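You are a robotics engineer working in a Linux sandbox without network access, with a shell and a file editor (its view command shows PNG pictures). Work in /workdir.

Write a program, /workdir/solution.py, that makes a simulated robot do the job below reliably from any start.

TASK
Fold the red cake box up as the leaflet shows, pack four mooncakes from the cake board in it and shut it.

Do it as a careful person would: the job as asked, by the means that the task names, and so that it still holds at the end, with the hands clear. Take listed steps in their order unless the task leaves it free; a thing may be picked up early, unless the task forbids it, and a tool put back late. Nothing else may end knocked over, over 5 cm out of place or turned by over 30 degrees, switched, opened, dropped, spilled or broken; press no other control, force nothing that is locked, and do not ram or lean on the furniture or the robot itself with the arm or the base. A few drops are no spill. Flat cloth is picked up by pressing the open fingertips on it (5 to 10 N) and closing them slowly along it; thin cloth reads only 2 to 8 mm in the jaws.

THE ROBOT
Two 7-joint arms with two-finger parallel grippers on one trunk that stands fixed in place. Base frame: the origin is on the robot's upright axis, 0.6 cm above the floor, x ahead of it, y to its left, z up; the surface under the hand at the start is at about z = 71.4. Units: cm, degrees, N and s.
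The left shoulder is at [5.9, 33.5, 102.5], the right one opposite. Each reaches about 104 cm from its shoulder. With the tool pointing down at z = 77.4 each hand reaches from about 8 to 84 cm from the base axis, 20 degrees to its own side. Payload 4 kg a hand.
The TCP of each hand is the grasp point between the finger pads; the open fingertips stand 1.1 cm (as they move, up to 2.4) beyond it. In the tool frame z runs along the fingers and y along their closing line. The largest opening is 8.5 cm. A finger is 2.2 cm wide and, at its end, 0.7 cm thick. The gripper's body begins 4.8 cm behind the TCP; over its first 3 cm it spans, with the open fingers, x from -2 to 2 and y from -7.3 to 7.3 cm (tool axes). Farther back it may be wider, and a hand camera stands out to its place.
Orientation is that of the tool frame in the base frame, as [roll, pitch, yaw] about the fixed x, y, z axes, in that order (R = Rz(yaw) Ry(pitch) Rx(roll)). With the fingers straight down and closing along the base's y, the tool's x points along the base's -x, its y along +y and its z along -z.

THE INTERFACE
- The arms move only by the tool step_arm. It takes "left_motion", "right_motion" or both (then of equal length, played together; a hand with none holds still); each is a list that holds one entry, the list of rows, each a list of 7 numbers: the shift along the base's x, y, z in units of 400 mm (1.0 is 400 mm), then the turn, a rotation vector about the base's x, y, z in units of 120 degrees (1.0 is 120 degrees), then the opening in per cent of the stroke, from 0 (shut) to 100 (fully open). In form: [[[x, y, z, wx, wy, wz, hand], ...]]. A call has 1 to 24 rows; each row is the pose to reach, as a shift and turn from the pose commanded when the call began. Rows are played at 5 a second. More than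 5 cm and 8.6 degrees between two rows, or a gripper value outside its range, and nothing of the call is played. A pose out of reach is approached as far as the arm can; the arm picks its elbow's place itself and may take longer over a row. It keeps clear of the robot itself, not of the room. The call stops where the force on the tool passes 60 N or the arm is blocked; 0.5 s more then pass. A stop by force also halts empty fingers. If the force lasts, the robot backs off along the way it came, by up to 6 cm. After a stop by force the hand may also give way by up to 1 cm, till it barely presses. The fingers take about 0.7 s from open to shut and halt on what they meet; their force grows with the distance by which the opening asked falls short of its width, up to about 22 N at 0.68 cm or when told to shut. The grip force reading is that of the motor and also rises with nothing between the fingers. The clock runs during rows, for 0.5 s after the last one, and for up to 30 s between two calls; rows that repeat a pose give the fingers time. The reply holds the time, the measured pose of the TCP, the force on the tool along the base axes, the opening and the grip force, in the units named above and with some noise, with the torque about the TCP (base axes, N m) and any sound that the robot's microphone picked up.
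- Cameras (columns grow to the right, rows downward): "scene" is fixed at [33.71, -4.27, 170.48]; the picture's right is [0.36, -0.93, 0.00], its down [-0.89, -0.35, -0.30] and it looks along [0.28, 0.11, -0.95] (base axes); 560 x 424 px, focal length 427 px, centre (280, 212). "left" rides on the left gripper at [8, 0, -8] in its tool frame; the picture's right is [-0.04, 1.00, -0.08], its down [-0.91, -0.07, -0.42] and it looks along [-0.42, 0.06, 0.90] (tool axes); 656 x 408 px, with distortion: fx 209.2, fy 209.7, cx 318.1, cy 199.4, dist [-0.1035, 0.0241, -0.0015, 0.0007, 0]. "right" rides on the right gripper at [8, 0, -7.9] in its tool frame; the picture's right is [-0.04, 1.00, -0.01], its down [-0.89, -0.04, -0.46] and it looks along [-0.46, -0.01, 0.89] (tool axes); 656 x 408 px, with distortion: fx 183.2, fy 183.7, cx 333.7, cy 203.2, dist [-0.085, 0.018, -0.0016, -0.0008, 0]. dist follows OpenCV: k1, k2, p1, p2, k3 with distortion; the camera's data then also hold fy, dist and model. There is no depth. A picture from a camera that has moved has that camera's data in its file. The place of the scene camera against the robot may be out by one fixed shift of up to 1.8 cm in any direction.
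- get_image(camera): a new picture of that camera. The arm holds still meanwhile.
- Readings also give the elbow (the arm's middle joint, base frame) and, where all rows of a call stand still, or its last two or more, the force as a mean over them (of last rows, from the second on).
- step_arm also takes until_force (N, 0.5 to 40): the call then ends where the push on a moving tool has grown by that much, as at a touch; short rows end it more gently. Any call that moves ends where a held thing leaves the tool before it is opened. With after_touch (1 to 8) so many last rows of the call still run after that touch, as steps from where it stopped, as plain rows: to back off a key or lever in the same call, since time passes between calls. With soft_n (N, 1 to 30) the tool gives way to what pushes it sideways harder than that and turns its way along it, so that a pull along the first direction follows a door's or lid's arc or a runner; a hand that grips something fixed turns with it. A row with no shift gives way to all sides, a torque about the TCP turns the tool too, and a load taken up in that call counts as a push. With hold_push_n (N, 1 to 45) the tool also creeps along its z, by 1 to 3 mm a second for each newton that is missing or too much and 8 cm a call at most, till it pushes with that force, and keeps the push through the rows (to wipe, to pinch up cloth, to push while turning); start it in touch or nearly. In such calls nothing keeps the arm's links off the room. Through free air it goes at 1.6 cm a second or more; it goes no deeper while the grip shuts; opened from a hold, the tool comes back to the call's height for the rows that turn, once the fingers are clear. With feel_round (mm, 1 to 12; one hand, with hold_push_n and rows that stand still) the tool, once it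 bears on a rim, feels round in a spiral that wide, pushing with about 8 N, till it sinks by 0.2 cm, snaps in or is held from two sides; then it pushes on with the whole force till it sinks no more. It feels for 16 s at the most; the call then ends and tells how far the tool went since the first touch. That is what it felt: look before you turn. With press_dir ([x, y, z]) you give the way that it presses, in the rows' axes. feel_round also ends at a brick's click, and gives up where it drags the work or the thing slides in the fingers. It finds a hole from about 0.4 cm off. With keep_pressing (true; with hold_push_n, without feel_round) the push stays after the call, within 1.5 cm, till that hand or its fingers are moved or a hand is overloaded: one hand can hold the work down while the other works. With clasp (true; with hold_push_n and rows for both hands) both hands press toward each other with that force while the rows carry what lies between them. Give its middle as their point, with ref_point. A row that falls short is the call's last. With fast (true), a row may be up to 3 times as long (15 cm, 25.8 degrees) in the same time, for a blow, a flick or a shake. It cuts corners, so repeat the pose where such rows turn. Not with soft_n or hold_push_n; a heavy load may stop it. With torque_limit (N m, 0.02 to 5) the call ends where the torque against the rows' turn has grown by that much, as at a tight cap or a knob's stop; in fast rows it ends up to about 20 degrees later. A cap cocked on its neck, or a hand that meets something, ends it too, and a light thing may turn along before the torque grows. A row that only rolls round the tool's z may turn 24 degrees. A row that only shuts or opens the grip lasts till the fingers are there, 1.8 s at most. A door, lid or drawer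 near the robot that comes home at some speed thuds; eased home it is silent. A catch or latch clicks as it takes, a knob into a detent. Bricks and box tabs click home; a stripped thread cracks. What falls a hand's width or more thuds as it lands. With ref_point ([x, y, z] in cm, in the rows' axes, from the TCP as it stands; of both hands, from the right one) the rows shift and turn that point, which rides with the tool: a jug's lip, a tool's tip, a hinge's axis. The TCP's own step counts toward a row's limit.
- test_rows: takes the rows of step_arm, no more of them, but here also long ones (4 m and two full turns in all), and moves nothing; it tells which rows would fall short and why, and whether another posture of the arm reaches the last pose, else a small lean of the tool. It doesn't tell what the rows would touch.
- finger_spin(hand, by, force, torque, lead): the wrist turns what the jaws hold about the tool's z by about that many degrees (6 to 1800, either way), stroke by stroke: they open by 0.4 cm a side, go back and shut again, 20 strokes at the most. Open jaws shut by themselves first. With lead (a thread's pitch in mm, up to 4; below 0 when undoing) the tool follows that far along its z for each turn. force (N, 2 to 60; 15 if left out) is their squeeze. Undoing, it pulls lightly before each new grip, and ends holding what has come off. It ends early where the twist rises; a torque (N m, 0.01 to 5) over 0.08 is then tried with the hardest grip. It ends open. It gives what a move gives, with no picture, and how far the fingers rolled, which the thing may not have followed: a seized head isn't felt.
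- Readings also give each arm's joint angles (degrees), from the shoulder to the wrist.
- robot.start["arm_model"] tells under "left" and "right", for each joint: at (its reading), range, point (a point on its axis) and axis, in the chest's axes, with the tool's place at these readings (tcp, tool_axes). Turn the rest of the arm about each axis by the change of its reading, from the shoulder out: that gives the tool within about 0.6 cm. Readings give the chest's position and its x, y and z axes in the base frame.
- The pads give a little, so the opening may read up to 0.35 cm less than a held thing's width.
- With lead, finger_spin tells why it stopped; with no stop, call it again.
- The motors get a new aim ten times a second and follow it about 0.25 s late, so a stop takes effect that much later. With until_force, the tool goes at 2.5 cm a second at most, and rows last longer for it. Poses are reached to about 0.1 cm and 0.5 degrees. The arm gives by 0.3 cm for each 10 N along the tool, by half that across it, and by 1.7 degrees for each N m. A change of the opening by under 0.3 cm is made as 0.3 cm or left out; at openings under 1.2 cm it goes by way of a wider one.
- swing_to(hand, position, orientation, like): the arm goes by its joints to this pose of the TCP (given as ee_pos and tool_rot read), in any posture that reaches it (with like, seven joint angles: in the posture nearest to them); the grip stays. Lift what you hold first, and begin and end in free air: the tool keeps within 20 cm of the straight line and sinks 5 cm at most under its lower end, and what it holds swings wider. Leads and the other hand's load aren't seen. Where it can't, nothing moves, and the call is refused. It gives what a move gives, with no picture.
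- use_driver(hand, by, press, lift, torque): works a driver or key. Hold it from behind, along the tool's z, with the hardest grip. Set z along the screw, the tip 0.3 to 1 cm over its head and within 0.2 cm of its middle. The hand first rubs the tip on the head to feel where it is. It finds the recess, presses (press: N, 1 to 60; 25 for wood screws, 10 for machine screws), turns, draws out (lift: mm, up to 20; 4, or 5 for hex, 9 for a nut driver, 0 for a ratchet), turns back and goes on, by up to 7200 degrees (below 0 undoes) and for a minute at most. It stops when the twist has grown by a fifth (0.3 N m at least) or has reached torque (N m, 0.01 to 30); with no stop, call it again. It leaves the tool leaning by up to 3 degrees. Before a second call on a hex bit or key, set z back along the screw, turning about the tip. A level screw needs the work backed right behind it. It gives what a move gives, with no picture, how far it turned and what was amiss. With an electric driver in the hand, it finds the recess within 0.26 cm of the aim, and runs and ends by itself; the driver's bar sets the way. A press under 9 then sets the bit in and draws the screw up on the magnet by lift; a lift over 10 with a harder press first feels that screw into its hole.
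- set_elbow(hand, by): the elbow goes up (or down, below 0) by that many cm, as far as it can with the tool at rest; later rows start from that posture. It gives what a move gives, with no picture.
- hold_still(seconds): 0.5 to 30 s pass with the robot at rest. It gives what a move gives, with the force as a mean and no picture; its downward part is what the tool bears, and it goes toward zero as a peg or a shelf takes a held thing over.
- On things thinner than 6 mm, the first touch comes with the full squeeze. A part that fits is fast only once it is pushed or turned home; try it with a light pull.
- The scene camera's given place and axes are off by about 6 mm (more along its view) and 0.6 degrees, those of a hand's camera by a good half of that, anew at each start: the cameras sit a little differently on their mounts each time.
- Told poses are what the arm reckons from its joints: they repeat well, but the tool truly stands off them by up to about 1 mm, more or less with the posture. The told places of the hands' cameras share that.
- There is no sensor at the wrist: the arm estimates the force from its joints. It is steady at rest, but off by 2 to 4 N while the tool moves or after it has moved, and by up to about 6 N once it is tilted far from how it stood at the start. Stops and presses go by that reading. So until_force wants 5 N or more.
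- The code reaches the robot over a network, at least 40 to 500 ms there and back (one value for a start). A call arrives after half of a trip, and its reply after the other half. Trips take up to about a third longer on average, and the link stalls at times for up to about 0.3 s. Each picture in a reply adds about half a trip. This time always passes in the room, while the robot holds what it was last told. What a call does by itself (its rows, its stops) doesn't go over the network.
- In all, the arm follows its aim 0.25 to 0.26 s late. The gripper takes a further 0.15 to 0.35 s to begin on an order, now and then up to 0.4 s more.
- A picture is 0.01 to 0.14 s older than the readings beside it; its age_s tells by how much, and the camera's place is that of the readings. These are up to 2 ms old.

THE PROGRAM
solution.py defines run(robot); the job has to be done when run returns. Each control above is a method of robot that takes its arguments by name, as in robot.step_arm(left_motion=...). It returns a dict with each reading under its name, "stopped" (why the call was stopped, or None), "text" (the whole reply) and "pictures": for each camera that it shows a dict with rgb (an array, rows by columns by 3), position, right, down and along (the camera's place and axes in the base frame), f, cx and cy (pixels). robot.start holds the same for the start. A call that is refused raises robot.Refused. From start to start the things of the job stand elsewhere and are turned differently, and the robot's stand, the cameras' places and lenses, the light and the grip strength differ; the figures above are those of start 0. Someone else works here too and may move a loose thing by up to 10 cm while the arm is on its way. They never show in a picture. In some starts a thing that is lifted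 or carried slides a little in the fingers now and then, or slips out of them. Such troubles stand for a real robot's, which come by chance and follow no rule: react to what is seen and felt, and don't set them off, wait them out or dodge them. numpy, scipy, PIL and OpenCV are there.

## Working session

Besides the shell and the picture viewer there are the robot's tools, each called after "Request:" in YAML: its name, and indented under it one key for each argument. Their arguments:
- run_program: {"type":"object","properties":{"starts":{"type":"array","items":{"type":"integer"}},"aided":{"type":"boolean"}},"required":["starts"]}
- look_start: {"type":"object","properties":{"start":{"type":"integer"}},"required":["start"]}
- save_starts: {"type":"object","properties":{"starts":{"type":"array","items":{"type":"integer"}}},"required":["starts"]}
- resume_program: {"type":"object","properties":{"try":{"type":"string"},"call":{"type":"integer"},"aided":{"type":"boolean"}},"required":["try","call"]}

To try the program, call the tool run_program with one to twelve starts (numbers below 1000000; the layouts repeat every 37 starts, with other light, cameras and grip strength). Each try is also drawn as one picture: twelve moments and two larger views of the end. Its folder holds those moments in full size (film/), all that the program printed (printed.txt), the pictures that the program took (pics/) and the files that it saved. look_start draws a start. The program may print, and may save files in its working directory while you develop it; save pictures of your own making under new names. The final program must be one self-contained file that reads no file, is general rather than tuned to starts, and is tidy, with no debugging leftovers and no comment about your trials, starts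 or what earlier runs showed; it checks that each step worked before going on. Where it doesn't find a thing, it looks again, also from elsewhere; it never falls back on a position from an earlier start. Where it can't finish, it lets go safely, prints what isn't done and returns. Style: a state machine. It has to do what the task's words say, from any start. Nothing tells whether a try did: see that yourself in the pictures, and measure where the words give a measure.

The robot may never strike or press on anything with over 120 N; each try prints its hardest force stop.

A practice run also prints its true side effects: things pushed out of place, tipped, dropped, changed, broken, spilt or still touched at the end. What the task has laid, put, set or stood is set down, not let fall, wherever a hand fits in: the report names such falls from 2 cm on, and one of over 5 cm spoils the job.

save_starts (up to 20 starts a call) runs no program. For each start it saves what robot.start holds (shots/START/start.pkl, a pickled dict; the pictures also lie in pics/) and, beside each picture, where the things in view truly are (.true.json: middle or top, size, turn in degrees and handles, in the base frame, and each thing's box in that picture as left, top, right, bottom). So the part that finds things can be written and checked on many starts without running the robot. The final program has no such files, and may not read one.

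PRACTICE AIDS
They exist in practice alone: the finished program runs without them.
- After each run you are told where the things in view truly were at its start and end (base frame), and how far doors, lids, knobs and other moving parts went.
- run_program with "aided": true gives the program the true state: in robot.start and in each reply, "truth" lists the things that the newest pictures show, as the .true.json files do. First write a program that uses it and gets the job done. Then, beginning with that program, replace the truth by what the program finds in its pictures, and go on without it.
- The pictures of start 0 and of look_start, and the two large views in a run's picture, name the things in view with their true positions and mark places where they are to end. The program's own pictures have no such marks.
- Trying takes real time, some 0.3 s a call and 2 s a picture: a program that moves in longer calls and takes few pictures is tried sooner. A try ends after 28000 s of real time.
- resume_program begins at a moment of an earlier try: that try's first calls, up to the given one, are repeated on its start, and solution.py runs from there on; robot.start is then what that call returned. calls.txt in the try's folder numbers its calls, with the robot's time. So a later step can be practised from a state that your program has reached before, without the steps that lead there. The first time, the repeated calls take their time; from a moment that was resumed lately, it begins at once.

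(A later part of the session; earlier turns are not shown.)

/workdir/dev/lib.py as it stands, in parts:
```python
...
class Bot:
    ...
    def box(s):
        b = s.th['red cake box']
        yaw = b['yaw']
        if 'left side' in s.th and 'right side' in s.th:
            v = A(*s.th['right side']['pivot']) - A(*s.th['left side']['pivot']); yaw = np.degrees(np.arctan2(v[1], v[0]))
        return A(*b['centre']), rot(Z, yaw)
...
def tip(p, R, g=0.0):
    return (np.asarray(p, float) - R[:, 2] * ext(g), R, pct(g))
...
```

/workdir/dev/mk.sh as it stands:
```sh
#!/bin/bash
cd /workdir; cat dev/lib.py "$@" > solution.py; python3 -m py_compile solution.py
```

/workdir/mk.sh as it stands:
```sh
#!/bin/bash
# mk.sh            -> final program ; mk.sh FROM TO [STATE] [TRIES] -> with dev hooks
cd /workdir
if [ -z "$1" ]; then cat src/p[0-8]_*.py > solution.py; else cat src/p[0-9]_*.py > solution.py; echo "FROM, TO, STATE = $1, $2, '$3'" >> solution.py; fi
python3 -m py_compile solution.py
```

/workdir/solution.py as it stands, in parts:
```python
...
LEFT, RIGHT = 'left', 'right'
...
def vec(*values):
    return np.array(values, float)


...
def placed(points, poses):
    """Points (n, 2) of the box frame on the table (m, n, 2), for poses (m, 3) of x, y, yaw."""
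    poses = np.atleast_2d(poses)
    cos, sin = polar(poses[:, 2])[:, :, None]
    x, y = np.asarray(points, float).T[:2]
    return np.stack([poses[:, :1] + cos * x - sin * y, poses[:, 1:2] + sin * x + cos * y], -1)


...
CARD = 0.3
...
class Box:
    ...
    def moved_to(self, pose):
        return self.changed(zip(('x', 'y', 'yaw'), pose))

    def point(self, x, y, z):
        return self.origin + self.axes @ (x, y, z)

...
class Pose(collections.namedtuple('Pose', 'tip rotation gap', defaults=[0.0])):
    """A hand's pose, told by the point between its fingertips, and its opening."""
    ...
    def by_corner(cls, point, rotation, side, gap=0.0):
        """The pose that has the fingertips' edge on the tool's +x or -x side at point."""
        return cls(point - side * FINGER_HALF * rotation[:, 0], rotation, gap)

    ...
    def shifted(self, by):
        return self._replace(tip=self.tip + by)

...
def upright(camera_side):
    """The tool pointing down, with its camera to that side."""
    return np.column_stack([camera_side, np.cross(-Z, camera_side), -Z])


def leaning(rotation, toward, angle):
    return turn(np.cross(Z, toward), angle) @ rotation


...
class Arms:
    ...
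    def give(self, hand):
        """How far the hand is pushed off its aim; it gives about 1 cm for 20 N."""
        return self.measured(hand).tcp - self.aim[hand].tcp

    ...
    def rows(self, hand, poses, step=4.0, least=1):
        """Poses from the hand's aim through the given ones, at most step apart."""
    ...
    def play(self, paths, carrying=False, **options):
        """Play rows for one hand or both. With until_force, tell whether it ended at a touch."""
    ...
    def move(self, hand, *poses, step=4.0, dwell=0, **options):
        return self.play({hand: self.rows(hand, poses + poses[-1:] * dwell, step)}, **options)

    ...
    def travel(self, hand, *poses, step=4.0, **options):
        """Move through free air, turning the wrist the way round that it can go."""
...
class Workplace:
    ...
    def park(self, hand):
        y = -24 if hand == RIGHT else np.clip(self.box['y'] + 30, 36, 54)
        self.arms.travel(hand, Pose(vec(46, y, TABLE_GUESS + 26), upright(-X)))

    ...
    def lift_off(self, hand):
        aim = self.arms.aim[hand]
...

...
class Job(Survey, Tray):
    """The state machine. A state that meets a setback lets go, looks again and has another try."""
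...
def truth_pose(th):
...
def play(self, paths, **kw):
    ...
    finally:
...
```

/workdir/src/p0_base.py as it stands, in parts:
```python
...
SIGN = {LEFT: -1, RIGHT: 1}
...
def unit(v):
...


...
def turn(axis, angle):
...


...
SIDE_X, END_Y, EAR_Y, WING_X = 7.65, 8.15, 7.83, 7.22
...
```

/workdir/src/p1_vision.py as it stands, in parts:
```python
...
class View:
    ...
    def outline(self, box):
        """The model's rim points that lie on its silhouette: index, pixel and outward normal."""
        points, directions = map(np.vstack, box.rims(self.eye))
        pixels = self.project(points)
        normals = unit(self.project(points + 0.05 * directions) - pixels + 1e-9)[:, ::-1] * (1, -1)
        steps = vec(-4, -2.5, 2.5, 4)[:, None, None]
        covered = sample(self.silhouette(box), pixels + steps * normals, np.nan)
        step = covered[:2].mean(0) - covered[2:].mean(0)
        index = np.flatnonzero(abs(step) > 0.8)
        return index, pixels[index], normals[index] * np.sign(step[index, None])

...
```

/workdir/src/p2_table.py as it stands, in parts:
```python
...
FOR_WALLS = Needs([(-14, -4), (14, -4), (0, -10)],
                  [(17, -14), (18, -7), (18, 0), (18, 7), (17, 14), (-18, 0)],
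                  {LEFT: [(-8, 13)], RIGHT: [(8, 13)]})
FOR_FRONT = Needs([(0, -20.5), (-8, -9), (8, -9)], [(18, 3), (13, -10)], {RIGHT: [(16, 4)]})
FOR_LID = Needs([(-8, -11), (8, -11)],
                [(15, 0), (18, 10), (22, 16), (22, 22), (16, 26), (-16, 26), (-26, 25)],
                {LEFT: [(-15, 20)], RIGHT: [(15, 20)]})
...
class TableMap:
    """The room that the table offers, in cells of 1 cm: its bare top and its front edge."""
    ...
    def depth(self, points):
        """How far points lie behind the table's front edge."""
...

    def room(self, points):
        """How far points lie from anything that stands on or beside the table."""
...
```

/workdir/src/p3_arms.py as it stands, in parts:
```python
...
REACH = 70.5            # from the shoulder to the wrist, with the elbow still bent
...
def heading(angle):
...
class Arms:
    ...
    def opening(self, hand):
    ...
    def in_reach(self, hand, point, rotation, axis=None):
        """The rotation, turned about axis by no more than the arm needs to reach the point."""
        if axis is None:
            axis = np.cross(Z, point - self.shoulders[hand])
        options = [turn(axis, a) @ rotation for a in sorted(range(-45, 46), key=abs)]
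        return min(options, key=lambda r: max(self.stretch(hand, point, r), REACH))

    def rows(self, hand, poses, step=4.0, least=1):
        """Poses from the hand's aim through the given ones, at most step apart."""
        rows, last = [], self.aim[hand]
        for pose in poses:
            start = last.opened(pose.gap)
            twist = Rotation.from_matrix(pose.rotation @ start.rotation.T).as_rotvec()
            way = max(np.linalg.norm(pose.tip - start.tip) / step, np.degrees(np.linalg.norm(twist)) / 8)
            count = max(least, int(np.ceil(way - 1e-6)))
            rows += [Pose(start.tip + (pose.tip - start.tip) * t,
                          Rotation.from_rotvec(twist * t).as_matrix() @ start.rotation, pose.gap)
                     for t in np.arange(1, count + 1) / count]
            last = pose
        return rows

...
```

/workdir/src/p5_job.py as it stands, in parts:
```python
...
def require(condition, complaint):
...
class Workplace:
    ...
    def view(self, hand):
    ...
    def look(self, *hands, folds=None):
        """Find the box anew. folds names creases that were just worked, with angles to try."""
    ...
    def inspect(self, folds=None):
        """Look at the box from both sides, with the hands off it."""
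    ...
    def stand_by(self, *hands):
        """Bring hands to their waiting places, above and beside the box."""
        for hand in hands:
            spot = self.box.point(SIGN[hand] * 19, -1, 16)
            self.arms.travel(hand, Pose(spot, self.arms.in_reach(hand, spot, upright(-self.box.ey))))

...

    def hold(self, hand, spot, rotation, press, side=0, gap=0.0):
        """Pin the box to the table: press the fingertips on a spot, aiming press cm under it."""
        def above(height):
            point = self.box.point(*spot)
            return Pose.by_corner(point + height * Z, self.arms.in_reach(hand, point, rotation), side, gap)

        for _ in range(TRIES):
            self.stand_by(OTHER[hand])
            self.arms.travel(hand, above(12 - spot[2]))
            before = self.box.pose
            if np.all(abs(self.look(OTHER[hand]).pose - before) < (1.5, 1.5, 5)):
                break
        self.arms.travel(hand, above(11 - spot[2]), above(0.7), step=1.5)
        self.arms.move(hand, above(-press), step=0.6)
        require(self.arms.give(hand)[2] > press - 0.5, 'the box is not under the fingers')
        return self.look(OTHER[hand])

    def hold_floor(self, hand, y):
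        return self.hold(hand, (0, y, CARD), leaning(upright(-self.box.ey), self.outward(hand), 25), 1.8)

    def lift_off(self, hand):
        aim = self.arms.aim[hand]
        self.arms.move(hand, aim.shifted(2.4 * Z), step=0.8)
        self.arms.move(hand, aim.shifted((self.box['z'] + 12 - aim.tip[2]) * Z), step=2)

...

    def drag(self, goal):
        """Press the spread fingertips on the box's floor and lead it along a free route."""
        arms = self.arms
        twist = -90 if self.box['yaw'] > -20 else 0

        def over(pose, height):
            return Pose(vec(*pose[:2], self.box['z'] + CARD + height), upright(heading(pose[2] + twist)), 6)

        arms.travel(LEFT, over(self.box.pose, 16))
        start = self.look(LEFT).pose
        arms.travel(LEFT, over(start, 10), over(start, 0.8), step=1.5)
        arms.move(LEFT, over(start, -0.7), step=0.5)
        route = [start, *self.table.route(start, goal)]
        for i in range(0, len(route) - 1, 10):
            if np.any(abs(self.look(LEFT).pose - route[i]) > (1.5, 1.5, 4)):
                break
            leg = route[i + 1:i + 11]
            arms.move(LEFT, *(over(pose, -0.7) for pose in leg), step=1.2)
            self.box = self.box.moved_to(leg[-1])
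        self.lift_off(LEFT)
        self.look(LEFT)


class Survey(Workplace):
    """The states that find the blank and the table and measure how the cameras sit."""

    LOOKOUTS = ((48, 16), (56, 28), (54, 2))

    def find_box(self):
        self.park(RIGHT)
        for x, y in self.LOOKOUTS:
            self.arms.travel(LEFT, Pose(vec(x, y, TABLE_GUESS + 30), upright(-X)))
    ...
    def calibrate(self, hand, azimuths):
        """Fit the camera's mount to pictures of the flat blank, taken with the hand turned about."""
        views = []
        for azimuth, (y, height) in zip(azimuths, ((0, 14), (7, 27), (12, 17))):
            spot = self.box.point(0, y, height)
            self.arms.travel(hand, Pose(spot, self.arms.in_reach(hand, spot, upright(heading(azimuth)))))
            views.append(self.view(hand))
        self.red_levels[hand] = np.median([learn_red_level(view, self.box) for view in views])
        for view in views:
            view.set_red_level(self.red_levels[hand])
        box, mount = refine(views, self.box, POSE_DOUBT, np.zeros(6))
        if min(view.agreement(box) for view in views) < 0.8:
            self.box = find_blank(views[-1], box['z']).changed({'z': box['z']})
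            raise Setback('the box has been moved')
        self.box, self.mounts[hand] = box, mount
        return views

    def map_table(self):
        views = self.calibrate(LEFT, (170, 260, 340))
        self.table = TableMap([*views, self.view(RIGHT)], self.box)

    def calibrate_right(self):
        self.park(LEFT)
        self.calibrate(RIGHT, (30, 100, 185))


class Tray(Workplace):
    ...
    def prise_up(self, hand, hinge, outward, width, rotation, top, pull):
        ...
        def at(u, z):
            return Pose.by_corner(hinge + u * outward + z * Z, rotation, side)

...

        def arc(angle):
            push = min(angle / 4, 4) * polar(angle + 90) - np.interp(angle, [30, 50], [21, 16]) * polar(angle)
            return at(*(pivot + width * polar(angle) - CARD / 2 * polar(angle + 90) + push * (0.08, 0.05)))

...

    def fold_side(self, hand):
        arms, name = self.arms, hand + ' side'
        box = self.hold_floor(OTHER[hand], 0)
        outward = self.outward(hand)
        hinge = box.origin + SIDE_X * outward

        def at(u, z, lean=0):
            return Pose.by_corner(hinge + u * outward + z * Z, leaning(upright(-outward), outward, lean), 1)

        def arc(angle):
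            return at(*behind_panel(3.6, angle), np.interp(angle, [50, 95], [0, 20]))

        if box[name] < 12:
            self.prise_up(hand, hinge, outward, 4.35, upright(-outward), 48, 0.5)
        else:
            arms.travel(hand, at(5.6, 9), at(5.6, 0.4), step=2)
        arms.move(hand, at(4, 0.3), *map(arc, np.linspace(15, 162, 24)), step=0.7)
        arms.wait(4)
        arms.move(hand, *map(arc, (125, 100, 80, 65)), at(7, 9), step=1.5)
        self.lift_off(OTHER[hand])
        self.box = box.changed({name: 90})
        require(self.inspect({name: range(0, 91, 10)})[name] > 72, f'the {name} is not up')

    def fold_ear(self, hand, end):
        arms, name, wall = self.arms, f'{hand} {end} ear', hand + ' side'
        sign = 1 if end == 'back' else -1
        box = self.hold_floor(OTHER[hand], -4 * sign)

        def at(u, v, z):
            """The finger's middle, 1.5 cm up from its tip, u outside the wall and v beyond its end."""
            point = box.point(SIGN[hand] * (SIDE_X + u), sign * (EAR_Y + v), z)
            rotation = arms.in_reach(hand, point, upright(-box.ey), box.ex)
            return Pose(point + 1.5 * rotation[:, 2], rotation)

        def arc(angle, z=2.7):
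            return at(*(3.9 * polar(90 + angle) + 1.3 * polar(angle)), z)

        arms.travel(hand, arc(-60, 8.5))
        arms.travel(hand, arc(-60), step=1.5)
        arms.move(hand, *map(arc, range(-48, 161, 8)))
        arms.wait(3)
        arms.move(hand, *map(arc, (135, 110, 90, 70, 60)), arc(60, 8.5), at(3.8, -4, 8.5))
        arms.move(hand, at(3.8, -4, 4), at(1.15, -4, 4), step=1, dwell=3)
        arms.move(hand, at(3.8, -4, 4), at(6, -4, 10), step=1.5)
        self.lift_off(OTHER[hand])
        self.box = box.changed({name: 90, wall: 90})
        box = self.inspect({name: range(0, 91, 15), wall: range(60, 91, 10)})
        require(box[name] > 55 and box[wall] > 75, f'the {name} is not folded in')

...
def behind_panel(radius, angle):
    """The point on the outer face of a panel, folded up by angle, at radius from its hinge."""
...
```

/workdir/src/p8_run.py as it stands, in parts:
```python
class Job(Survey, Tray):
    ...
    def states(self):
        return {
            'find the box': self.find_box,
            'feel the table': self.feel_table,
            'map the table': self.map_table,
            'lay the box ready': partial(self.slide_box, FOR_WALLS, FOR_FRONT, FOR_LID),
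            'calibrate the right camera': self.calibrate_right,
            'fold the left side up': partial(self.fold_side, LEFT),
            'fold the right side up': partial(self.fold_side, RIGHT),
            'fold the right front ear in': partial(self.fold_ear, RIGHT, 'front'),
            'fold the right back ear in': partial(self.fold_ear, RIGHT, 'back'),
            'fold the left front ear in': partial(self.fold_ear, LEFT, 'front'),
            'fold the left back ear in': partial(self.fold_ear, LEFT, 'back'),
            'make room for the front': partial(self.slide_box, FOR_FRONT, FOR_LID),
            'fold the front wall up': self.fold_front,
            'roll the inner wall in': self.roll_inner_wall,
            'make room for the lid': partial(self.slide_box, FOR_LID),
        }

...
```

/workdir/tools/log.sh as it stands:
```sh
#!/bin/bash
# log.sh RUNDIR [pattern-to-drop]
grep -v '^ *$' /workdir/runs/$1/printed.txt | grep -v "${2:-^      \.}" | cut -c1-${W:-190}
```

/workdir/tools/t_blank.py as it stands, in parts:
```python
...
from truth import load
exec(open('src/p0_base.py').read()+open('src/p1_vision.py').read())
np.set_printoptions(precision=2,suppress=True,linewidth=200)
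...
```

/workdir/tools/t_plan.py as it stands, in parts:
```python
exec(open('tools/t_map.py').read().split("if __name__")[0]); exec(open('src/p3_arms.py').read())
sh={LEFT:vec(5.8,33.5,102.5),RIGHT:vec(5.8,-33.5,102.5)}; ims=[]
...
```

```bash
cd /workdir && ./mk.sh 3 3 047_start8 && cat >> solution.py <<'E'
def exp(self):
    arms = self.arms; r = self.robot
    def tp():
        r.get_image(camera='scene'); return truth_pose(r.th)
    p = tp(); sg = 1
    U = upright(-Y)
    for name, R, gap, press, off in (('shut', U, 0, .7, 0*Z), ('shut light', U, 0, .3, 0*Z), ('open', U, 6, .7, 0*Z), ('open light', U, 6, .3, 0*Z), ('open full', U, 8.5, .7, 0*Z),
            ('shut leanY', leaning(U, Y, 30), 0, .7, -1.1 * leaning(U, Y, 30)[:, 0]), ('open leanY', leaning(U, Y, 30), 6, .7, -1.1 * leaning(U, Y, 30)[:, 0]),
            ('open leanY55', leaning(U, Y, 55), 6, .7, -1.1 * leaning(U, Y, 55)[:, 0]),
            ('shut leanX', leaning(U, -X, 25), 0, .7, -.2*Z), ('open leanX', leaning(U, -X, 15), 3, .7, -.55*Z)):
        a = Pose(vec(*p[:2], self.box['z'] + CARD) - off, R, gap)
        arms.move(LEFT, a.shifted(4 * Z), dwell=3); arms.move(LEFT, a.shifted(-press * Z), step=.5); g0 = arms.give(LEFT)
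        arms.move(LEFT, a.shifted(-press * Z + 3 * sg * Y), step=.4); g1 = arms.give(LEFT); F = arms.reply['left_contact_force']
        arms.move(LEFT, a.shifted(4 * Z + 3 * sg * Y), step=1); q = tp()
        print('##', name, g0, g1, F, 'moved', q - p); p = q; sg = -sg
Job.slide_box = lambda self, *a: exp(self)
E
```

```text
(no output)
```

Request:
resume_program:
  try: "047_start8"
  call: 14
  aided: true

```text
start 8: the program ran to its end; ended at 131 s after 53 calls; force stops 0; side effects: none; picture: runs/048_start8/film.png
truly, at the start (base frame, cm): red cake box middle [60.1, 16.4, 71.2], turned 52.0 degrees; mooncake middle [57.5, -14.3, 73.4], turned -166.0 degrees; red cake box inside top [60.0, 16.5, 71.3], turned 52.0 degrees; mooncake middle [65.0, -9.2, 73.4], turned -103.0 degrees; mooncake middle [62.5, -22.0, 73.4], turned -177.0 degrees; mooncake middle [70.4, -16.8, 73.4], turned -155.0 degrees; red cake box left back ear middle [46.0, 15.0, 71.2], turned to 0.0 degrees (shut 90.0, open 0.0); red cake box back wall middle [52.0, 22.8, 71.2], turned to -0.0 degrees (shut 90.0, open 0.0); red cake box left side middle [54.1, 8.7, 71.2], turned to 0.0 degrees (shut 90.0, open 0.0); red cake box left lid wing middle [38.6, 22.0, 71.2], turned to 0.0 degrees (shut 90.0, open 0.0); red cake box lid middle [44.2, 28.8, 71.2], turned to 0.0 degrees (shut 90.0, open 0.0); red cake box right back ear middle [58.1, 30.4, 71.2], turned to 0.0 degrees (shut 90.0, open 0.0); red cake box right side middle [66.2, 24.1, 71.2], turned to 0.0 degrees (shut 90.0, open 0.0); red cake box front wall middle [68.3, 10.0, 71.2], turned to -0.0 degrees (shut 90.0, open 0.0); red cake box left front ear middle [62.4, 2.2, 71.2], turned to -0.0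 degrees (shut 90.0, open 0.0); cake board middle [63.9, -16.0, 71.6], turned 18.0 degrees
truly, at the end (base frame, cm): red cake box middle [60.1, 16.4, 71.2], turned 52.0 degrees; mooncake middle [57.5, -14.3, 73.4], turned -166.0 degrees; red cake box inside top [60.0, 16.6, 71.3], turned 52.0 degrees; mooncake middle [65.0, -9.2, 73.4], turned -103.0 degrees; mooncake middle [62.5, -22.0, 73.4], turned -177.0 degrees; mooncake middle [70.4, -16.8, 73.4], turned -155.0 degrees; red cake box left side middle [54.1, 8.7, 71.2], turned to 0.0 degrees (shut 90.0, open 0.0); red cake box front wall middle [68.3, 10.1, 71.2], turned to 0.0 degrees (shut 90.0, open 0.0); red cake box left front ear middle [62.4, 2.2, 71.2], turned to 0.0 degrees (shut 90.0, open 0.0); red cake box wall top middle [70.2, 8.5, 71.2], turned to -0.0 degrees (shut 90.0, open 0.0); red cake box back wall middle [52.0, 22.8, 71.2], turned to 0.0 degrees (shut 90.0, open 0.0); red cake box right side middle [66.2, 24.2, 71.2], turned to 0.0 degrees (shut 90.0, open 0.0); red cake box left back ear middle [46.0, 15.1, 71.2], turned to 0.0 degrees (shut 90.0, open 0.0); red cake box inner wall middle [72.2, 7.0, 71.2], turned to -0.0 degrees (shut 90.0, open 0.0); red cake box right front ear middle [74.5, 17.7, 71.2], turned to 0.0 degrees (shut 90.0, open 0.0); red cake box right back ear middle [58.1, 30.5, 71.2], turned to 0.0 degrees (shut 90.0, open 0.0)
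truly, parts that move: red cake box left back ear turns from 90 (shut) to 0 (open) degrees: 0 at the start, 0 to 0 on the way, 0 at the end; red cake box back wall turns from 90 (shut) to 0 (open) degrees: -0 at the start, -0 to -0 on the way, 0 at the end; red cake box left side turns from 90 (shut) to 0 (open) degrees: 0 at the start, 0 to 0 on the way, 0 at the end; red cake box left lid wing turns from 90 (shut) to 0 (open) degrees: 0 at the start, 0 to 0 on the way, 0 at the end; red cake box lid turns from 90 (shut) to 0 (open) degrees: 0 at the start, 0 to 0 on the way, -0 at the end; red cake box right back ear turns from 90 (shut) to 0 (open) degrees: 0 at the start, 0 to 0 on the way, 0 at the end; red cake box right side turns from 90 (shut) to 0 (open) degrees: 0 at the start, 0 to 0 on the way, 0 at the end; red cake box front wall turns from 90 (shut) to 0 (open) degrees: -0 at the start, -0 to -0 on the way, 0 at the end
```

```bash
cd /workdir && tools/log.sh 048_start8
```

```text
=== 3 lay the box ready (after call 14)
## shut [0.02 0.03 0.66] [ 0.28 -0.68  0.68] [0.5, -8.1, 11.1] moved [0. 0. 0.]
## shut light [ 0.   -0.01  0.29] [0.16 0.33 0.31] [-0.9, 2.5, 7.5] moved [0. 0. 0.]
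## open [0.1  0.   0.68] [ 0.22 -0.74  0.69] [-1.3, -9.1, 11.2] moved [ 0.    0.04 -0.04]
## open light [ 0.   -0.02  0.33] [0.14 0.3  0.31] [-1.1, 4.4, 6.9] moved [0. 0. 0.]
   [39] !! stopped in row 3 (left hand): the held thing left the tool; the commanded pose is now the measured one
## open full [ 0.04 -0.03  0.68] [ 0.22 -0.65  0.62] [-0.5, -7.7, 9.4] moved [0.02 0.02 0.11]
## shut leanY [ 0.01 -0.01  0.68] [0.39 0.51 0.69] [-0.4, 5.7, 12.4] moved [ 0.   -0.02  0.  ]
## open leanY [0.13 0.06 0.84] [ 0.11 -0.68  0.66] [1.4, -8.7, 11.2] moved [0.   0.02 0.  ]
   [55] !! stopped in row 3 (left hand): the held thing left the tool; the commanded pose is now the measured one
## open leanY55 [0.04 0.02 0.67] [0.36 0.63 0.64] [-0.6, 6.2, 13.0] moved [ 0.02 -0.02 -0.14]
## shut leanX [ 0.02 -0.02  0.58] [ 0.29 -0.59  0.65] [1.1, -7.1, 8.8] moved [0.   0.02 0.  ]
## open leanX [ 0.09 -0.01  0.61] [0.07 0.14 0.22] [-0.3, 1.1, 4.1] moved [ 0.   -0.02  0.  ]
The box is folded, packed and shut.
=== end after call 67
```

```bash
cd /workdir && ./mk.sh 3 3 047_start8 && cat >> solution.py <<'E'
def exp(self):
    arms = self.arms; r = self.robot
    def tp():
        r.get_image(camera='scene'); r.get_image(camera='left'); return truth_pose(r.th)
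    self.park(RIGHT); p = tp()
    for lean, press in ((25, .35), (40, .35)):
        def over(pose, h):
            b = self.box.moved_to(pose)
            return Pose.by_corner(b.point(0, -7.45, CARD + h), leaning(upright(-b.ey), b.ey, lean), -1, 5.6)
        arms.travel(LEFT, over(p, 12), over(p, 1)); arms.move(LEFT, over(p, -press - .2), step=.4); print('## in', arms.give(LEFT)); c = p
        for d in ((0, 3, 0), (0, -3, 0), (-3, 0, 0), (3, 0, 0), (0, 0, -20), (0, 0, 10)):
            c = np.r_[placed([d[:2]], c)[0, 0], c[2] + d[2]]
            arms.play({LEFT: arms.rows(LEFT, [over(c, -press - .2)], least=8)}); print('##', lean, d, arms.give(LEFT), 'lag', tp() - c)
        self.lift_off(LEFT); p = tp()
Job.slide_box = lambda self, *a: exp(self)
E
```

```text
(no output)
```

Request:
resume_program:
  try: "047_start8"
  call: 14
  aided: true

```text
start 8: the program ran to its end; ended at 92 s after 52 calls; force stops 0; side effects: none; picture: runs/049_start8/film.png
truly, at the start (base frame, cm): red cake box middle [60.1, 16.4, 71.2], turned 52.0 degrees; mooncake middle [57.5, -14.3, 73.4], turned -166.0 degrees; red cake box inside top [60.0, 16.5, 71.3], turned 52.0 degrees; mooncake middle [65.0, -9.2, 73.4], turned -103.0 degrees; mooncake middle [62.5, -22.0, 73.4], turned -177.0 degrees; mooncake middle [70.4, -16.8, 73.4], turned -155.0 degrees; red cake box left back ear middle [46.0, 15.0, 71.2], turned to 0.0 degrees (shut 90.0, open 0.0); red cake box back wall middle [52.0, 22.8, 71.2], turned to -0.0 degrees (shut 90.0, open 0.0); red cake box left side middle [54.1, 8.7, 71.2], turned to 0.0 degrees (shut 90.0, open 0.0); red cake box left lid wing middle [38.6, 22.0, 71.2], turned to 0.0 degrees (shut 90.0, open 0.0); red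 cake box lid middle [44.2, 28.8, 71.2], turned to 0.0 degrees (shut 90.0, open 0.0); red cake box right back ear middle [58.1, 30.4, 71.2], turned to 0.0 degrees (shut 90.0, open 0.0); red cake box right side middle [66.2, 24.1, 71.2], turned to 0.0 degrees (shut 90.0, open 0.0); red cake box front wall middle [68.3, 10.0, 71.2], turned to -0.0 degrees (shut 90.0, open 0.0); red cake box left front ear middle [62.4, 2.2, 71.2], turned to -0.0 degrees (shut 90.0, open 0.0); cake board middle [63.9, -16.0, 71.6], turned 18.0 degrees
truly, at the end (base frame, cm): red cake box middle [59.4, 16.1, 71.2], turned 39.0 degrees; mooncake middle [57.5, -14.3, 73.4], turned -166.0 degrees; red cake box inside top [59.3, 16.3, 71.3], turned 39.0 degrees; mooncake middle [65.0, -9.2, 73.4], turned -103.0 degrees; mooncake middle [62.5, -22.0, 73.4], turned -177.0 degrees; mooncake middle [70.4, -16.8, 73.4], turned -155.0 degrees; red cake box front wall middle [65.8, 8.0, 71.2], turned to 0.0 degrees (shut 90.0, open 0.0); red cake box wall top middle [67.4, 6.1, 71.2], turned to -0.0 degrees (shut 90.0, open 0.0); red cake box inner wall middle [68.9, 4.2, 71.2], turned to -0.0 degrees (shut 90.0, open 0.0); red cake box left front ear middle [58.3, 1.8, 71.2], turned to 0.1 degrees (shut 90.0, open 0.0); red cake box right front ear middle [73.6, 14.0, 71.2], turned to 0.1 degrees (shut 90.0, open 0.0); red cake box left side middle [51.7, 10.0, 71.2], turned to 0.0 degrees (shut 90.0, open 0.0); red cake box right side middle [67.1, 22.2, 71.2], turned to 0.1 degrees (shut 90.0, open 0.0); red cake box back wall middle [53.0, 24.2, 71.2], turned to -0.0 degrees (shut 90.0, open 0.0); red cake box left back ear middle [45.4, 18.1, 71.2], turned to 0.0 degrees (shut 90.0, open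 0.0); red cake box right back ear middle [60.7, 30.2, 71.2], turned to 0.0 degrees (shut 90.0, open 0.0)
truly, parts that move: red cake box left back ear turns from 90 (shut) to 0 (open) degrees: 0 at the start, 0 to 0 on the way, 0 at the end; red cake box back wall turns from 90 (shut) to 0 (open) degrees: -0 at the start, -0.1 to -0 on the way, -0 at the end; red cake box left side turns from 90 (shut) to 0 (open) degrees: 0 at the start, 0 to 0 on the way, 0 at the end; red cake box left lid wing turns from 90 (shut) to 0 (open) degrees: 0 at the start, 0 to 0 on the way, 0 at the end; red cake box lid turns from 90 (shut) to 0 (open) degrees: 0 at the start, 0 to 0 on the way, -0 at the end; red cake box right back ear turns from 90 (shut) to 0 (open) degrees: 0 at the start, 0 to 0 on the way, 0 at the end; red cake box right side turns from 90 (shut) to 0 (open) degrees: 0 at the start, 0 to 0.1 on the way, 0.1 at the end; red cake box front wall turns from 90 (shut) to 0 (open) degrees: -0 at the start, -0 to 0.1 on the way, 0 at the end
```

```bash
cd /workdir && tools/log.sh 049_start8
```

```text
=== 3 lay the box ready (after call 14)
## in [ 0.01 -0.06  0.39]
## 25 (0, 3, 0) [ 0.38 -0.28  0.45] lag [ 0.42 -0.39  0.51]
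## 25 (0, -3, 0) [-0.09  0.28  0.45] lag [-0.4   0.3   1.02]
   [26] !! stopped in row 6 (left hand): the held thing left the tool; the commanded pose is now the measured one
## 25 (-3, 0, 0) [0.4  0.19 0.46] lag [ 0.77  0.96 -3.01]
## 25 (3, 0, 0) [-0.23 -0.61  0.41] lag [-0.48 -0.88 -1.3 ]
## 25 (0, 0, -20) [0.39 0.05 0.54] lag [-0.32 -0.24 13.41]
## 25 (0, 0, 10) [-0.09 -0.56  0.47] lag [-0.4  -0.22  4.45]
## in [ 0.02 -0.11  0.35]
## 40 (0, 3, 0) [ 0.44 -0.38  0.58] lag [ 0.88 -0.72 -0.14]
## 40 (0, -3, 0) [-0.08  0.22  0.47] lag [-0.28  0.44 -0.26]
## 40 (-3, 0, 0) [0.42 0.22 0.36] lag [ 0.84  0.92 -3.34]
## 40 (3, 0, 0) [-0.23 -0.56  0.39] lag [-0.44 -0.62 -0.77]
## 40 (0, 0, -20) [0.5  0.13 0.55] lag [-0.22 -0.1  11.42]
## 40 (0, 0, 10) [-0.1  -0.52  0.48] lag [-0.28 -0.1   1.93]
The box is folded, packed and shut.
=== end after call 66
```

```bash
cd /workdir && python3 - <<'E'
s=open('src/p5_job.py').read()
def rep(a,b,c=1):
    global s
    assert s.count(a)>=1,a
    s=s.replace(a,b)
rep('''            spot = self.box.point(SIGN[hand] * 19, -1, 16)
            self.arms.travel(hand, Pose(spot, self.arms.in_reach(hand, spot, upright(-self.box.ey))))''',
'''            spot = self.box.origin + (-1, -SIGN[hand] * 20, 17)
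            self.arms.travel(hand, Pose(spot, self.arms.in_reach(hand, spot, upright(-X))))''')
rep('''    def hold_floor(self, hand, y):
        return self.hold(hand, (0, y, CARD), leaning(upright(-self.box.ey), self.outward(hand), 25), 1.8)
''','''    def hold_floor(self, hand, y, away):
        """Pin the box by its floor, with the hand leaning away from the work."""
        camera_side = max(np.cross(Z, away), np.cross(away, Z), key=lambda v: v @ heading(180 - 65 * SIGN[hand]))
        return self.hold(hand, (0, y, CARD), leaning(upright(camera_side), away, 25), 1.8)
''')
i=s.index('    def drag(self, goal)'); j=s.index('class Survey')
s=s[:i]+'''    def drag(self, goal):
        """Pinch a side wall and lead the box by it along a free route."""
        arms = self.arms
        x = -SIDE_X if self.box['left side'] > 60 else SIDE_X

        def over(pose, height, gap=0):
            box = self.box.moved_to(pose)
            return Pose(box.point(x, 0, height), upright(-box.ey), gap)

        self.stand_by(LEFT)
        start = self.look(LEFT).pose
        arms.travel(LEFT, over(start, 10, 3.5), over(start, 1.6, 3.5), step=2)
        arms.move(LEFT, over(start, 1.6), dwell=4)
        require(0.05 < arms.opening(LEFT) < 0.6, 'the wall is not between the fingers')
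        route = self.table.route(start, goal)
        arms.move(LEFT, *(over(pose, 1.8) for pose in (start, *route)), step=1.2, dwell=1)
        arms.move(LEFT, over(goal, 1.6), over(goal, 1.6, 3.5), dwell=3)
        self.lift_off(LEFT)
        self.box = self.box.moved_to(goal)
        self.inspect()


'''+s[j:]
i=s.index('    def fold_side(self, hand)'); j=s.index('        def arc(angle):\n            return at(*behind_panel(3.6')
s=s[:i]+'''    def fold_first_side(self):
        """Fold the side that is the easier to get at as the blank lies."""
        box, table, shoulders = self.box, self.table, self.arms.shoulders

        def difficulty(option):
            side, away = option
            worker, holder = box.origin + 14 * self.outward(side), box.origin + 14 * away
            stretch = [np.linalg.norm((p - shoulders[h])[:2]) - REACH for h, p in ((LEFT, worker), (RIGHT, holder))]
            wanting = [*stretch, 1 - table.depth(worker[:2]), 4 - table.room(worker[None, :2])[0]]
            return (np.maximum(wanting, 0) ** 2).sum() + (holder - worker)[1] / 2 + 12 * away @ self.outward(side)

        side, away = min(((side, turn(Z, swing) @ -self.outward(side))
                          for side in OTHER for swing in range(-40, 41, 10)), key=difficulty)
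        self.fold_side(side, LEFT, away)

    def fold_second_side(self):
        side = min(OTHER, key=lambda s: self.box[s + ' side'])
        self.fold_side(side, side, -self.outward(side))

    def fold_side(self, side, hand, away):
        arms, name = self.arms, side + ' side'
        box = self.hold_floor(OTHER[hand], 0, away)
        outward = self.outward(side)
        hinge = box.origin + SIDE_X * outward

        def at(u, z, lean=0):
            return arms.reaching(hand, hinge + u * outward + z * Z, leaning(upright(-outward), outward, lean), 1)

'''+s[j:]
rep("return Pose.by_corner(hinge + u * outward + z * Z, rotation, side)","return arms.reaching(hand, hinge + u * outward + z * Z, rotation, side)")
rep("self.hold_floor(OTHER[hand], -4 * sign)","self.hold_floor(OTHER[hand], -4 * sign, -self.outward(hand))")
rep('''        views = self.calibrate(LEFT, (170, 260, 340))
        self.table = TableMap([*views, self.view(RIGHT)], self.box)

    def calibrate_right(self):
        self.park(LEFT)
        self.calibrate(RIGHT, (30, 100, 185))
''','''        self.park(RIGHT)
        views = self.calibrate(LEFT, (180, 340, 260))
        self.park(LEFT)
        views += [self.view(LEFT), *self.calibrate(RIGHT, (20, 100, 180))]
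        self.table = TableMap(views, self.box)
        self.stand_by(RIGHT)
''')
rep("def hold(self, hand, spot, rotation, press, side=0, gap=0.0)","def hold(self, hand, spot, rotation, press, side=0)")
rep('''            point = self.box.point(*spot)
            return Pose.by_corner(point + height * Z, self.arms.in_reach(hand, point, rotation), side, gap)
''','''            return self.arms.reaching(hand, self.box.point(*spot) + height * Z, rotation, side)
''')
open('src/p5_job.py','w').write(s)
s=open('src/p3_arms.py').read()
rep('''    def rows(self''','''    def reaching(self, hand, point, rotation, side=0, axis=None):
        """A pose within reach that has the fingertips' middle, or an edge of them, at point."""
        return Pose.by_corner(point, self.in_reach(hand, point, rotation, axis), side)

    def rows(self''')
rep('''        options = [turn(axis, a) @ rotation for a in sorted(range(-45, 46), key=abs)]
''','''        angles = np.radians(sorted(range(-45, 46), key=abs))
        options = Rotation.from_rotvec(np.outer(angles, unit(axis))).as_matrix() @ rotation
''')
open('src/p3_arms.py','w').write(s)
s=open('src/p5_job.py').read()
rep("Pose(spot, self.arms.in_reach(hand, spot, upright(-X)))","self.arms.reaching(hand, spot, upright(-X))")
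rep("Pose(spot, self.arms.in_reach(hand, spot, upright(heading(azimuth))))","self.arms.reaching(hand, spot, upright(heading(azimuth)))")
rep('''        self.arms.move(hand, aim.shifted((self.box['z'] + 12 - aim.tip[2]) * Z), step=2)''','''        clear = self.arms.reaching(hand, vec(*aim.tip[:2], self.box['z'] + 12), aim.rotation)
        self.arms.move(hand, clear._replace(gap=aim.gap), step=2)''')
open('src/p5_job.py','w').write(s)
s=open('src/p8_run.py').read()
i=s.index("            'lay the box ready'"); j=s.index("            'fold the right front ear in'")
s=s[:i]+"""            'fold one side up': self.fold_first_side,
            'turn the box to the hands': partial(self.slide_box, FOR_WALLS, FOR_FRONT, FOR_LID),
            'fold the other side up': self.fold_second_side,
"""+s[j:]
open('src/p8_run.py','w').write(s)
s=open('src/p1_vision.py').read()
rep("steps = vec(-4, -2.5, 2.5, 4)[:, None, None]","steps = vec(-8, -2.5, 2.5, 8)[:, None, None]")
open('src/p1_vision.py','w').write(s)
E
./mk.sh 0 13
```

```text
(no output)
```

Request:
run_program:
  starts: [8]
  aided: true

```text
start 8: the program ran to its end; ended at 500 s after 222 calls; force stops 0; side effects: none; picture: runs/050_start8/film.png
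truly, at the start (base frame, cm): red cake box middle [60.1, 16.4, 71.2], turned 52.0 degrees; mooncake middle [57.5, -14.3, 73.4], turned -166.0 degrees; red cake box inside top [60.0, 16.5, 71.3], turned 52.0 degrees; mooncake middle [65.0, -9.2, 73.4], turned -103.0 degrees; mooncake middle [62.5, -22.0, 73.4], turned -177.0 degrees; mooncake middle [70.4, -16.8, 73.4], turned -155.0 degrees; red cake box left back ear middle [46.0, 15.0, 71.2], turned to 0.0 degrees (shut 90.0, open 0.0); red cake box back wall middle [52.0, 22.8, 71.2], turned to -0.0 degrees (shut 90.0, open 0.0); red cake box left side middle [54.1, 8.7, 71.2], turned to 0.0 degrees (shut 90.0, open 0.0); red cake box left lid wing middle [38.6, 22.0, 71.2], turned to 0.0 degrees (shut 90.0, open 0.0); red cake box lid middle [44.2, 28.8, 71.2], turned to 0.0 degrees (shut 90.0, open 0.0); red cake box right back ear middle [58.1, 30.4, 71.2], turned to 0.0 degrees (shut 90.0, open 0.0); red cake box right side middle [66.2, 24.1, 71.2], turned to 0.0 degrees (shut 90.0, open 0.0); red cake box front wall middle [68.3, 10.0, 71.2], turned to -0.0 degrees (shut 90.0, open 0.0); red cake box left front ear middle [62.4, 2.2, 71.2], turned to -0.0 degrees (shut 90.0, open 0.0); cake board middle [63.9, -16.0, 71.6], turned 18.0 degrees
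truly, at the end (base frame, cm): red cake box middle [64.7, 39.1, 71.2], turned -124.0 degrees; mooncake middle [57.5, -14.3, 73.4], turned -166.0 degrees; red cake box inside top [64.8, 39.0, 71.3], turned -124.0 degrees; mooncake middle [65.0, -9.2, 73.4], turned -103.0 degrees; mooncake middle [62.5, -22.0, 73.4], turned -177.0 degrees; mooncake middle [70.4, -16.8, 73.4], turned -155.0 degrees; red cake box right side middle [60.0, 32.2, 73.2], turned to 69.4 degrees (shut 90.0, open 0.0); red cake box right back ear middle [67.7, 29.7, 74.0], turned to 90.3 degrees (shut 90.0, open 0.0); red cake box right front ear middle [55.0, 38.6, 74.1], turned to 91.5 degrees (shut 90.0, open 0.0); red cake box back wall middle [73.2, 33.4, 71.2], turned to 0.0 degrees (shut 90.0, open 0.0); red cake box left back ear middle [74.0, 39.1, 73.3], turned to 91.0 degrees (shut 90.0, open 0.0); red cake box front wall middle [56.2, 44.9, 71.7], turned to 13.4 degrees (shut 90.0, open 0.0); red cake box left side middle [68.9, 45.5, 73.3], turned to 90.1 degrees (shut 90.0, open 0.0); red cake box left front ear middle [61.0, 47.6, 73.3], turned to 91.2 degrees (shut 90.0, open 0.0); red cake box wall top middle [54.2, 46.2, 72.3], turned to 0.8 degrees (shut 90.0, open 0.0); red cake box inner wall middle [52.9, 47.0, 74.1], turned to 43.3 degrees (shut 90.0, open 0.0)
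truly, parts that move: red cake box left back ear turns from 90 (shut) to 0 (open) degrees: 0 at the start, -64.3 to 159.2 on the way, 91 at the end; red cake box back wall turns from 90 (shut) to 0 (open) degrees: -0 at the start, -0.2 to 4 on the way, 0 at the end; red cake box left side turns from 90 (shut) to 0 (open) degrees: 0 at the start, 0 to 156.3 on the way, 90.1 at the end; red cake box left lid wing turns from 90 (shut) to 0 (open) degrees: 0 at the start, 0 to 0 on the way, 0 at the end; red cake box lid turns from 90 (shut) to 0 (open) degrees: 0 at the start, -0.2 to 0.1 on the way, -0.2 at the end; red cake box right back ear turns from 90 (shut) to 0 (open) degrees: 0 at the start, -38.6 to 160.6 on the way, 90.3 at the end; red cake box right side turns from 90 (shut) to 0 (open) degrees: 0 at the start, 0 to 149.2 on the way, 69.4 at the end; red cake box front wall turns from 90 (shut) to 0 (open) degrees: -0 at the start, -0 to 36.2 on the way, 13.4 at the end
```

```bash
cd /workdir; tools/log.sh 050_start8
```

```text
=== 0 find the box (after call 0)
=== 1 feel the table (after call 3)
   [5] !! stopped in row 15 (left hand): the force on the tool changed by as much as was asked; the commanded pose now lies on the row's line, as far along as the tool got
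 [7] look l [60.7 15.9 51.5] err [-0.03 -0.78] -0.5 ag [0.95]  
=== 2 map the table (after call 7)
   mounts {'left': array([ 0.14, -0.25, -0.21, -0.06, -0.35, -0.01]), 'right': array([-0.53, -0.17, -0.34,  0.14, -0.16, -0.09])} {'left': np.float32(0.37058863), 'right': np.float32(0.41290
=== 3 fold one side up (after call 23)
 [26] look l [60.1 16.3 51.5] err [-0.14 -0.05] -0.5 ag [0.99]  
 [29] look l [60.  16.3 51.3] err [-0.16 -0.03] -0.7 ag [0.94]  
 [46] look lr [60.2 16.3 51.6] err [-0.06 -0.16] -0.3 ag [0.85 0.9  0.85 0.9 ] RS=85/86 RBE=0/-17 
=== 4 turn the box to the hands (after call 46)
 [49] look l [60.  16.1 50.8] err [-0.38 -0.05] -1.2 ag [0.84 0.83] RFE=0/-17 RBE=0/-17 
 [60] look lr [ 49.1  16.9 -89.5] err [ 0.16 -0.02] -0.6 ag [0.92 0.88 0.92 0.88] RFE=0/-17 RBE=0/-17 
=== 5 fold the other side up (after call 60)
 [63] look l [ 49.   16.9 -89.6] err [ 0.19 -0.2 ] -0.7 ag [0.92] RFE=0/-17 RBE=0/-17 
 [66] look l [ 49.   16.9 -89.5] err [ 0.2  -0.19] -0.6 ag [0.9] RFE=0/-17 RBE=0/-17 
 [83] look lr [ 49.2  17.  -89.2] err [ 0.16 -0.  ] -0.3 ag [0.82 0.75 0.82 0.75] LS=89/90 LFE=0/-33 LBE=0/-33 RFE=0/-17 RBE=0/-17 
=== 6 fold the right front ear in (after call 83)
 [86] look r [ 49.3  17.  -89. ] err [0.12 0.02] -0.1 ag [0.73 0.73] LFE=0/-33 LBE=0/-33 RFE=0/-17 RBE=0/-17 
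 [89] look r [ 49.3  17.  -89.1] err [0.11 0.01] -0.2 ag [0.7 0.7] LFE=0/-33 LBE=0/-33 RFE=0/-17 RBE=0/-17 
 [103] look lr [ 49.4  16.9 -89.6] err [ 0.13 -0.01] -0.5 ag [0.84 0.82 0.84 0.82] LFE=0/-33 LBE=0/-33 RS=85/87 RFE=91/92 RBE=0/-17 
=== 7 fold the right back ear in (after call 103)
 [106] look r [ 49.4  16.9 -89.4] err [ 0.14 -0.  ] -0.3 ag [0.81 0.81] LFE=0/-33 LBE=0/-33 RBE=0/-17 
 [109] look r [ 49.4  16.9 -89.4] err [0.11 0.  ] -0.3 ag [0.77 0.77] LFE=0/-33 LBE=0/-33 RBE=0/-17 
 [123] look lr [ 49.4  16.9 -89.6] err [ 0.13 -0.02] -0.3 ag [0.84 0.85 0.84 0.85] LFE=0/-33 LBE=0/-33 RS=87/87 RBE=91/92 
=== 8 fold the left front ear in (after call 123)
 [126] look l [ 49.3  16.9 -89.8] err [ 0.11 -0.17] -0.6 ag [0.82 0.82] LFE=0/-33 LBE=0/-33 
 [129] look l [ 49.3  16.9 -89.8] err [ 0.12 -0.17] -0.9 ag [0.78 0.78] LFE=0/-33 LBE=0/-33 
 [143] look lr [ 49.6  17.1 -89.2] err [0.15 0.01] -0.6 ag [0.88 0.85 0.88 0.85] LS=90/90 LFE=90/92 LBE=0/-33 
=== 9 fold the left back ear in (after call 143)
 [146] look l [ 49.4  17.1 -89.4] err [ 0.13 -0.16] -0.9 ag [0.85 0.85] LBE=0/-33 
 [149] look l [ 49.4  17.1 -89.4] err [ 0.12 -0.15] -0.8 ag [0.84 0.84] LBE=0/-33 
 [163] look lr [ 49.7  17.2 -89.1] err [0.15 0.  ] -0.4 ag [0.93 0.9 ] LS=90/91 LBE=90/91 
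=== 10 make room for the front (after call 163)
 [166] look l [ 49.5  17.2 -89.3] err [ 0.16 -0.19] -0.7 ag [0.94]  
 [176] look lr [ 56.1  24.9 -98.4] err [ 0.15 -0.04] -0.4 ag [0.98 0.94]  
=== 11 fold the front wall up (after call 176)
 [179] look l [ 56.   24.9 -98.5] err [ 0.17 -0.13] -0.5 ag [0.97]  
 [182] look l [ 56.   24.9 -98.5] err [ 0.15 -0.15] -0.5 ag [0.98]  
   [195] !! left hand out of reach, approached as far as the arm can: row 10 (row 10: joint 4 at its end (1 is at the shoulder); short by 0.3 cm and 3.0 degrees)
Setback at "fold the front wall up": a pose is out of reach
   [196] !! left hand out of reach, approached as far as the arm can: row 3 (row 3: joint 4 at its end (1 is at the shoulder); short by 1.1 cm and 0.0 degrees)
The left hand could not draw back all the way: a pose is out of reach
=== 11 fold the front wall up (after call 197)
 [200] look l [ 56.   24.9 -98.5] err [14.86 -7.9 ] 26.6 ag [0.1  0.18] fr=0/20 in=0/46 TILT 22
Setback at "fold the front wall up": the box does not look as it should
=== 11 fold the front wall up (after call 202)
 [205] look l [  64.7   38.9 -125. ] err [0.19 0.15] -0.5 ag [0.05 0.65] fr=0/13 in=0/43 
 [208] look l [  64.6   39.  -125. ] err [0.16 0.01] -0.5 ag [0.76 0.76] fr=0/13 in=0/43 
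Setback at "fold the front wall up": something is in the way of the right hand
   [212] !! left hand out of reach, approached as far as the arm can: row 6 (row 6: joint 7 at its end (1 is at the shoulder); short by 0.6 cm and 0.0 degrees)
The left hand could not draw back all the way: a pose is out of reach
=== 11 fold the front wall up (after call 212)
 [216] look l [  64.5   38.9 -124.7] err [ 0.19 -0.02] -0.7 ag [0.65 0.65] fr=0/13 in=0/43 RS=87/69 
 [219] look l [  64.6   38.9 -124.7] err [0.16 0.03] -0.5 ag [0.72 0.72] fr=0/13 in=0/43 RS=86/69 
   [220] !! left hand out of reach, approached as far as the arm can: row 1 (row 1: joint 7 at its end (1 is at the shoulder); short by 0.5 cm and 3.0 degrees)
Setback at "fold the front wall up": a pose is out of reach
   [221] !! left hand out of reach, approached as far as the arm can: row 2 (row 2: joint 7 at its end (1 is at the shoulder); short by 1.1 cm and 0.0 degrees)
The left hand could not draw back all the way: a pose is out of reach
Not done: fold the front wall up; roll the inner wall in; make room for the lid
=== end after call 222
```

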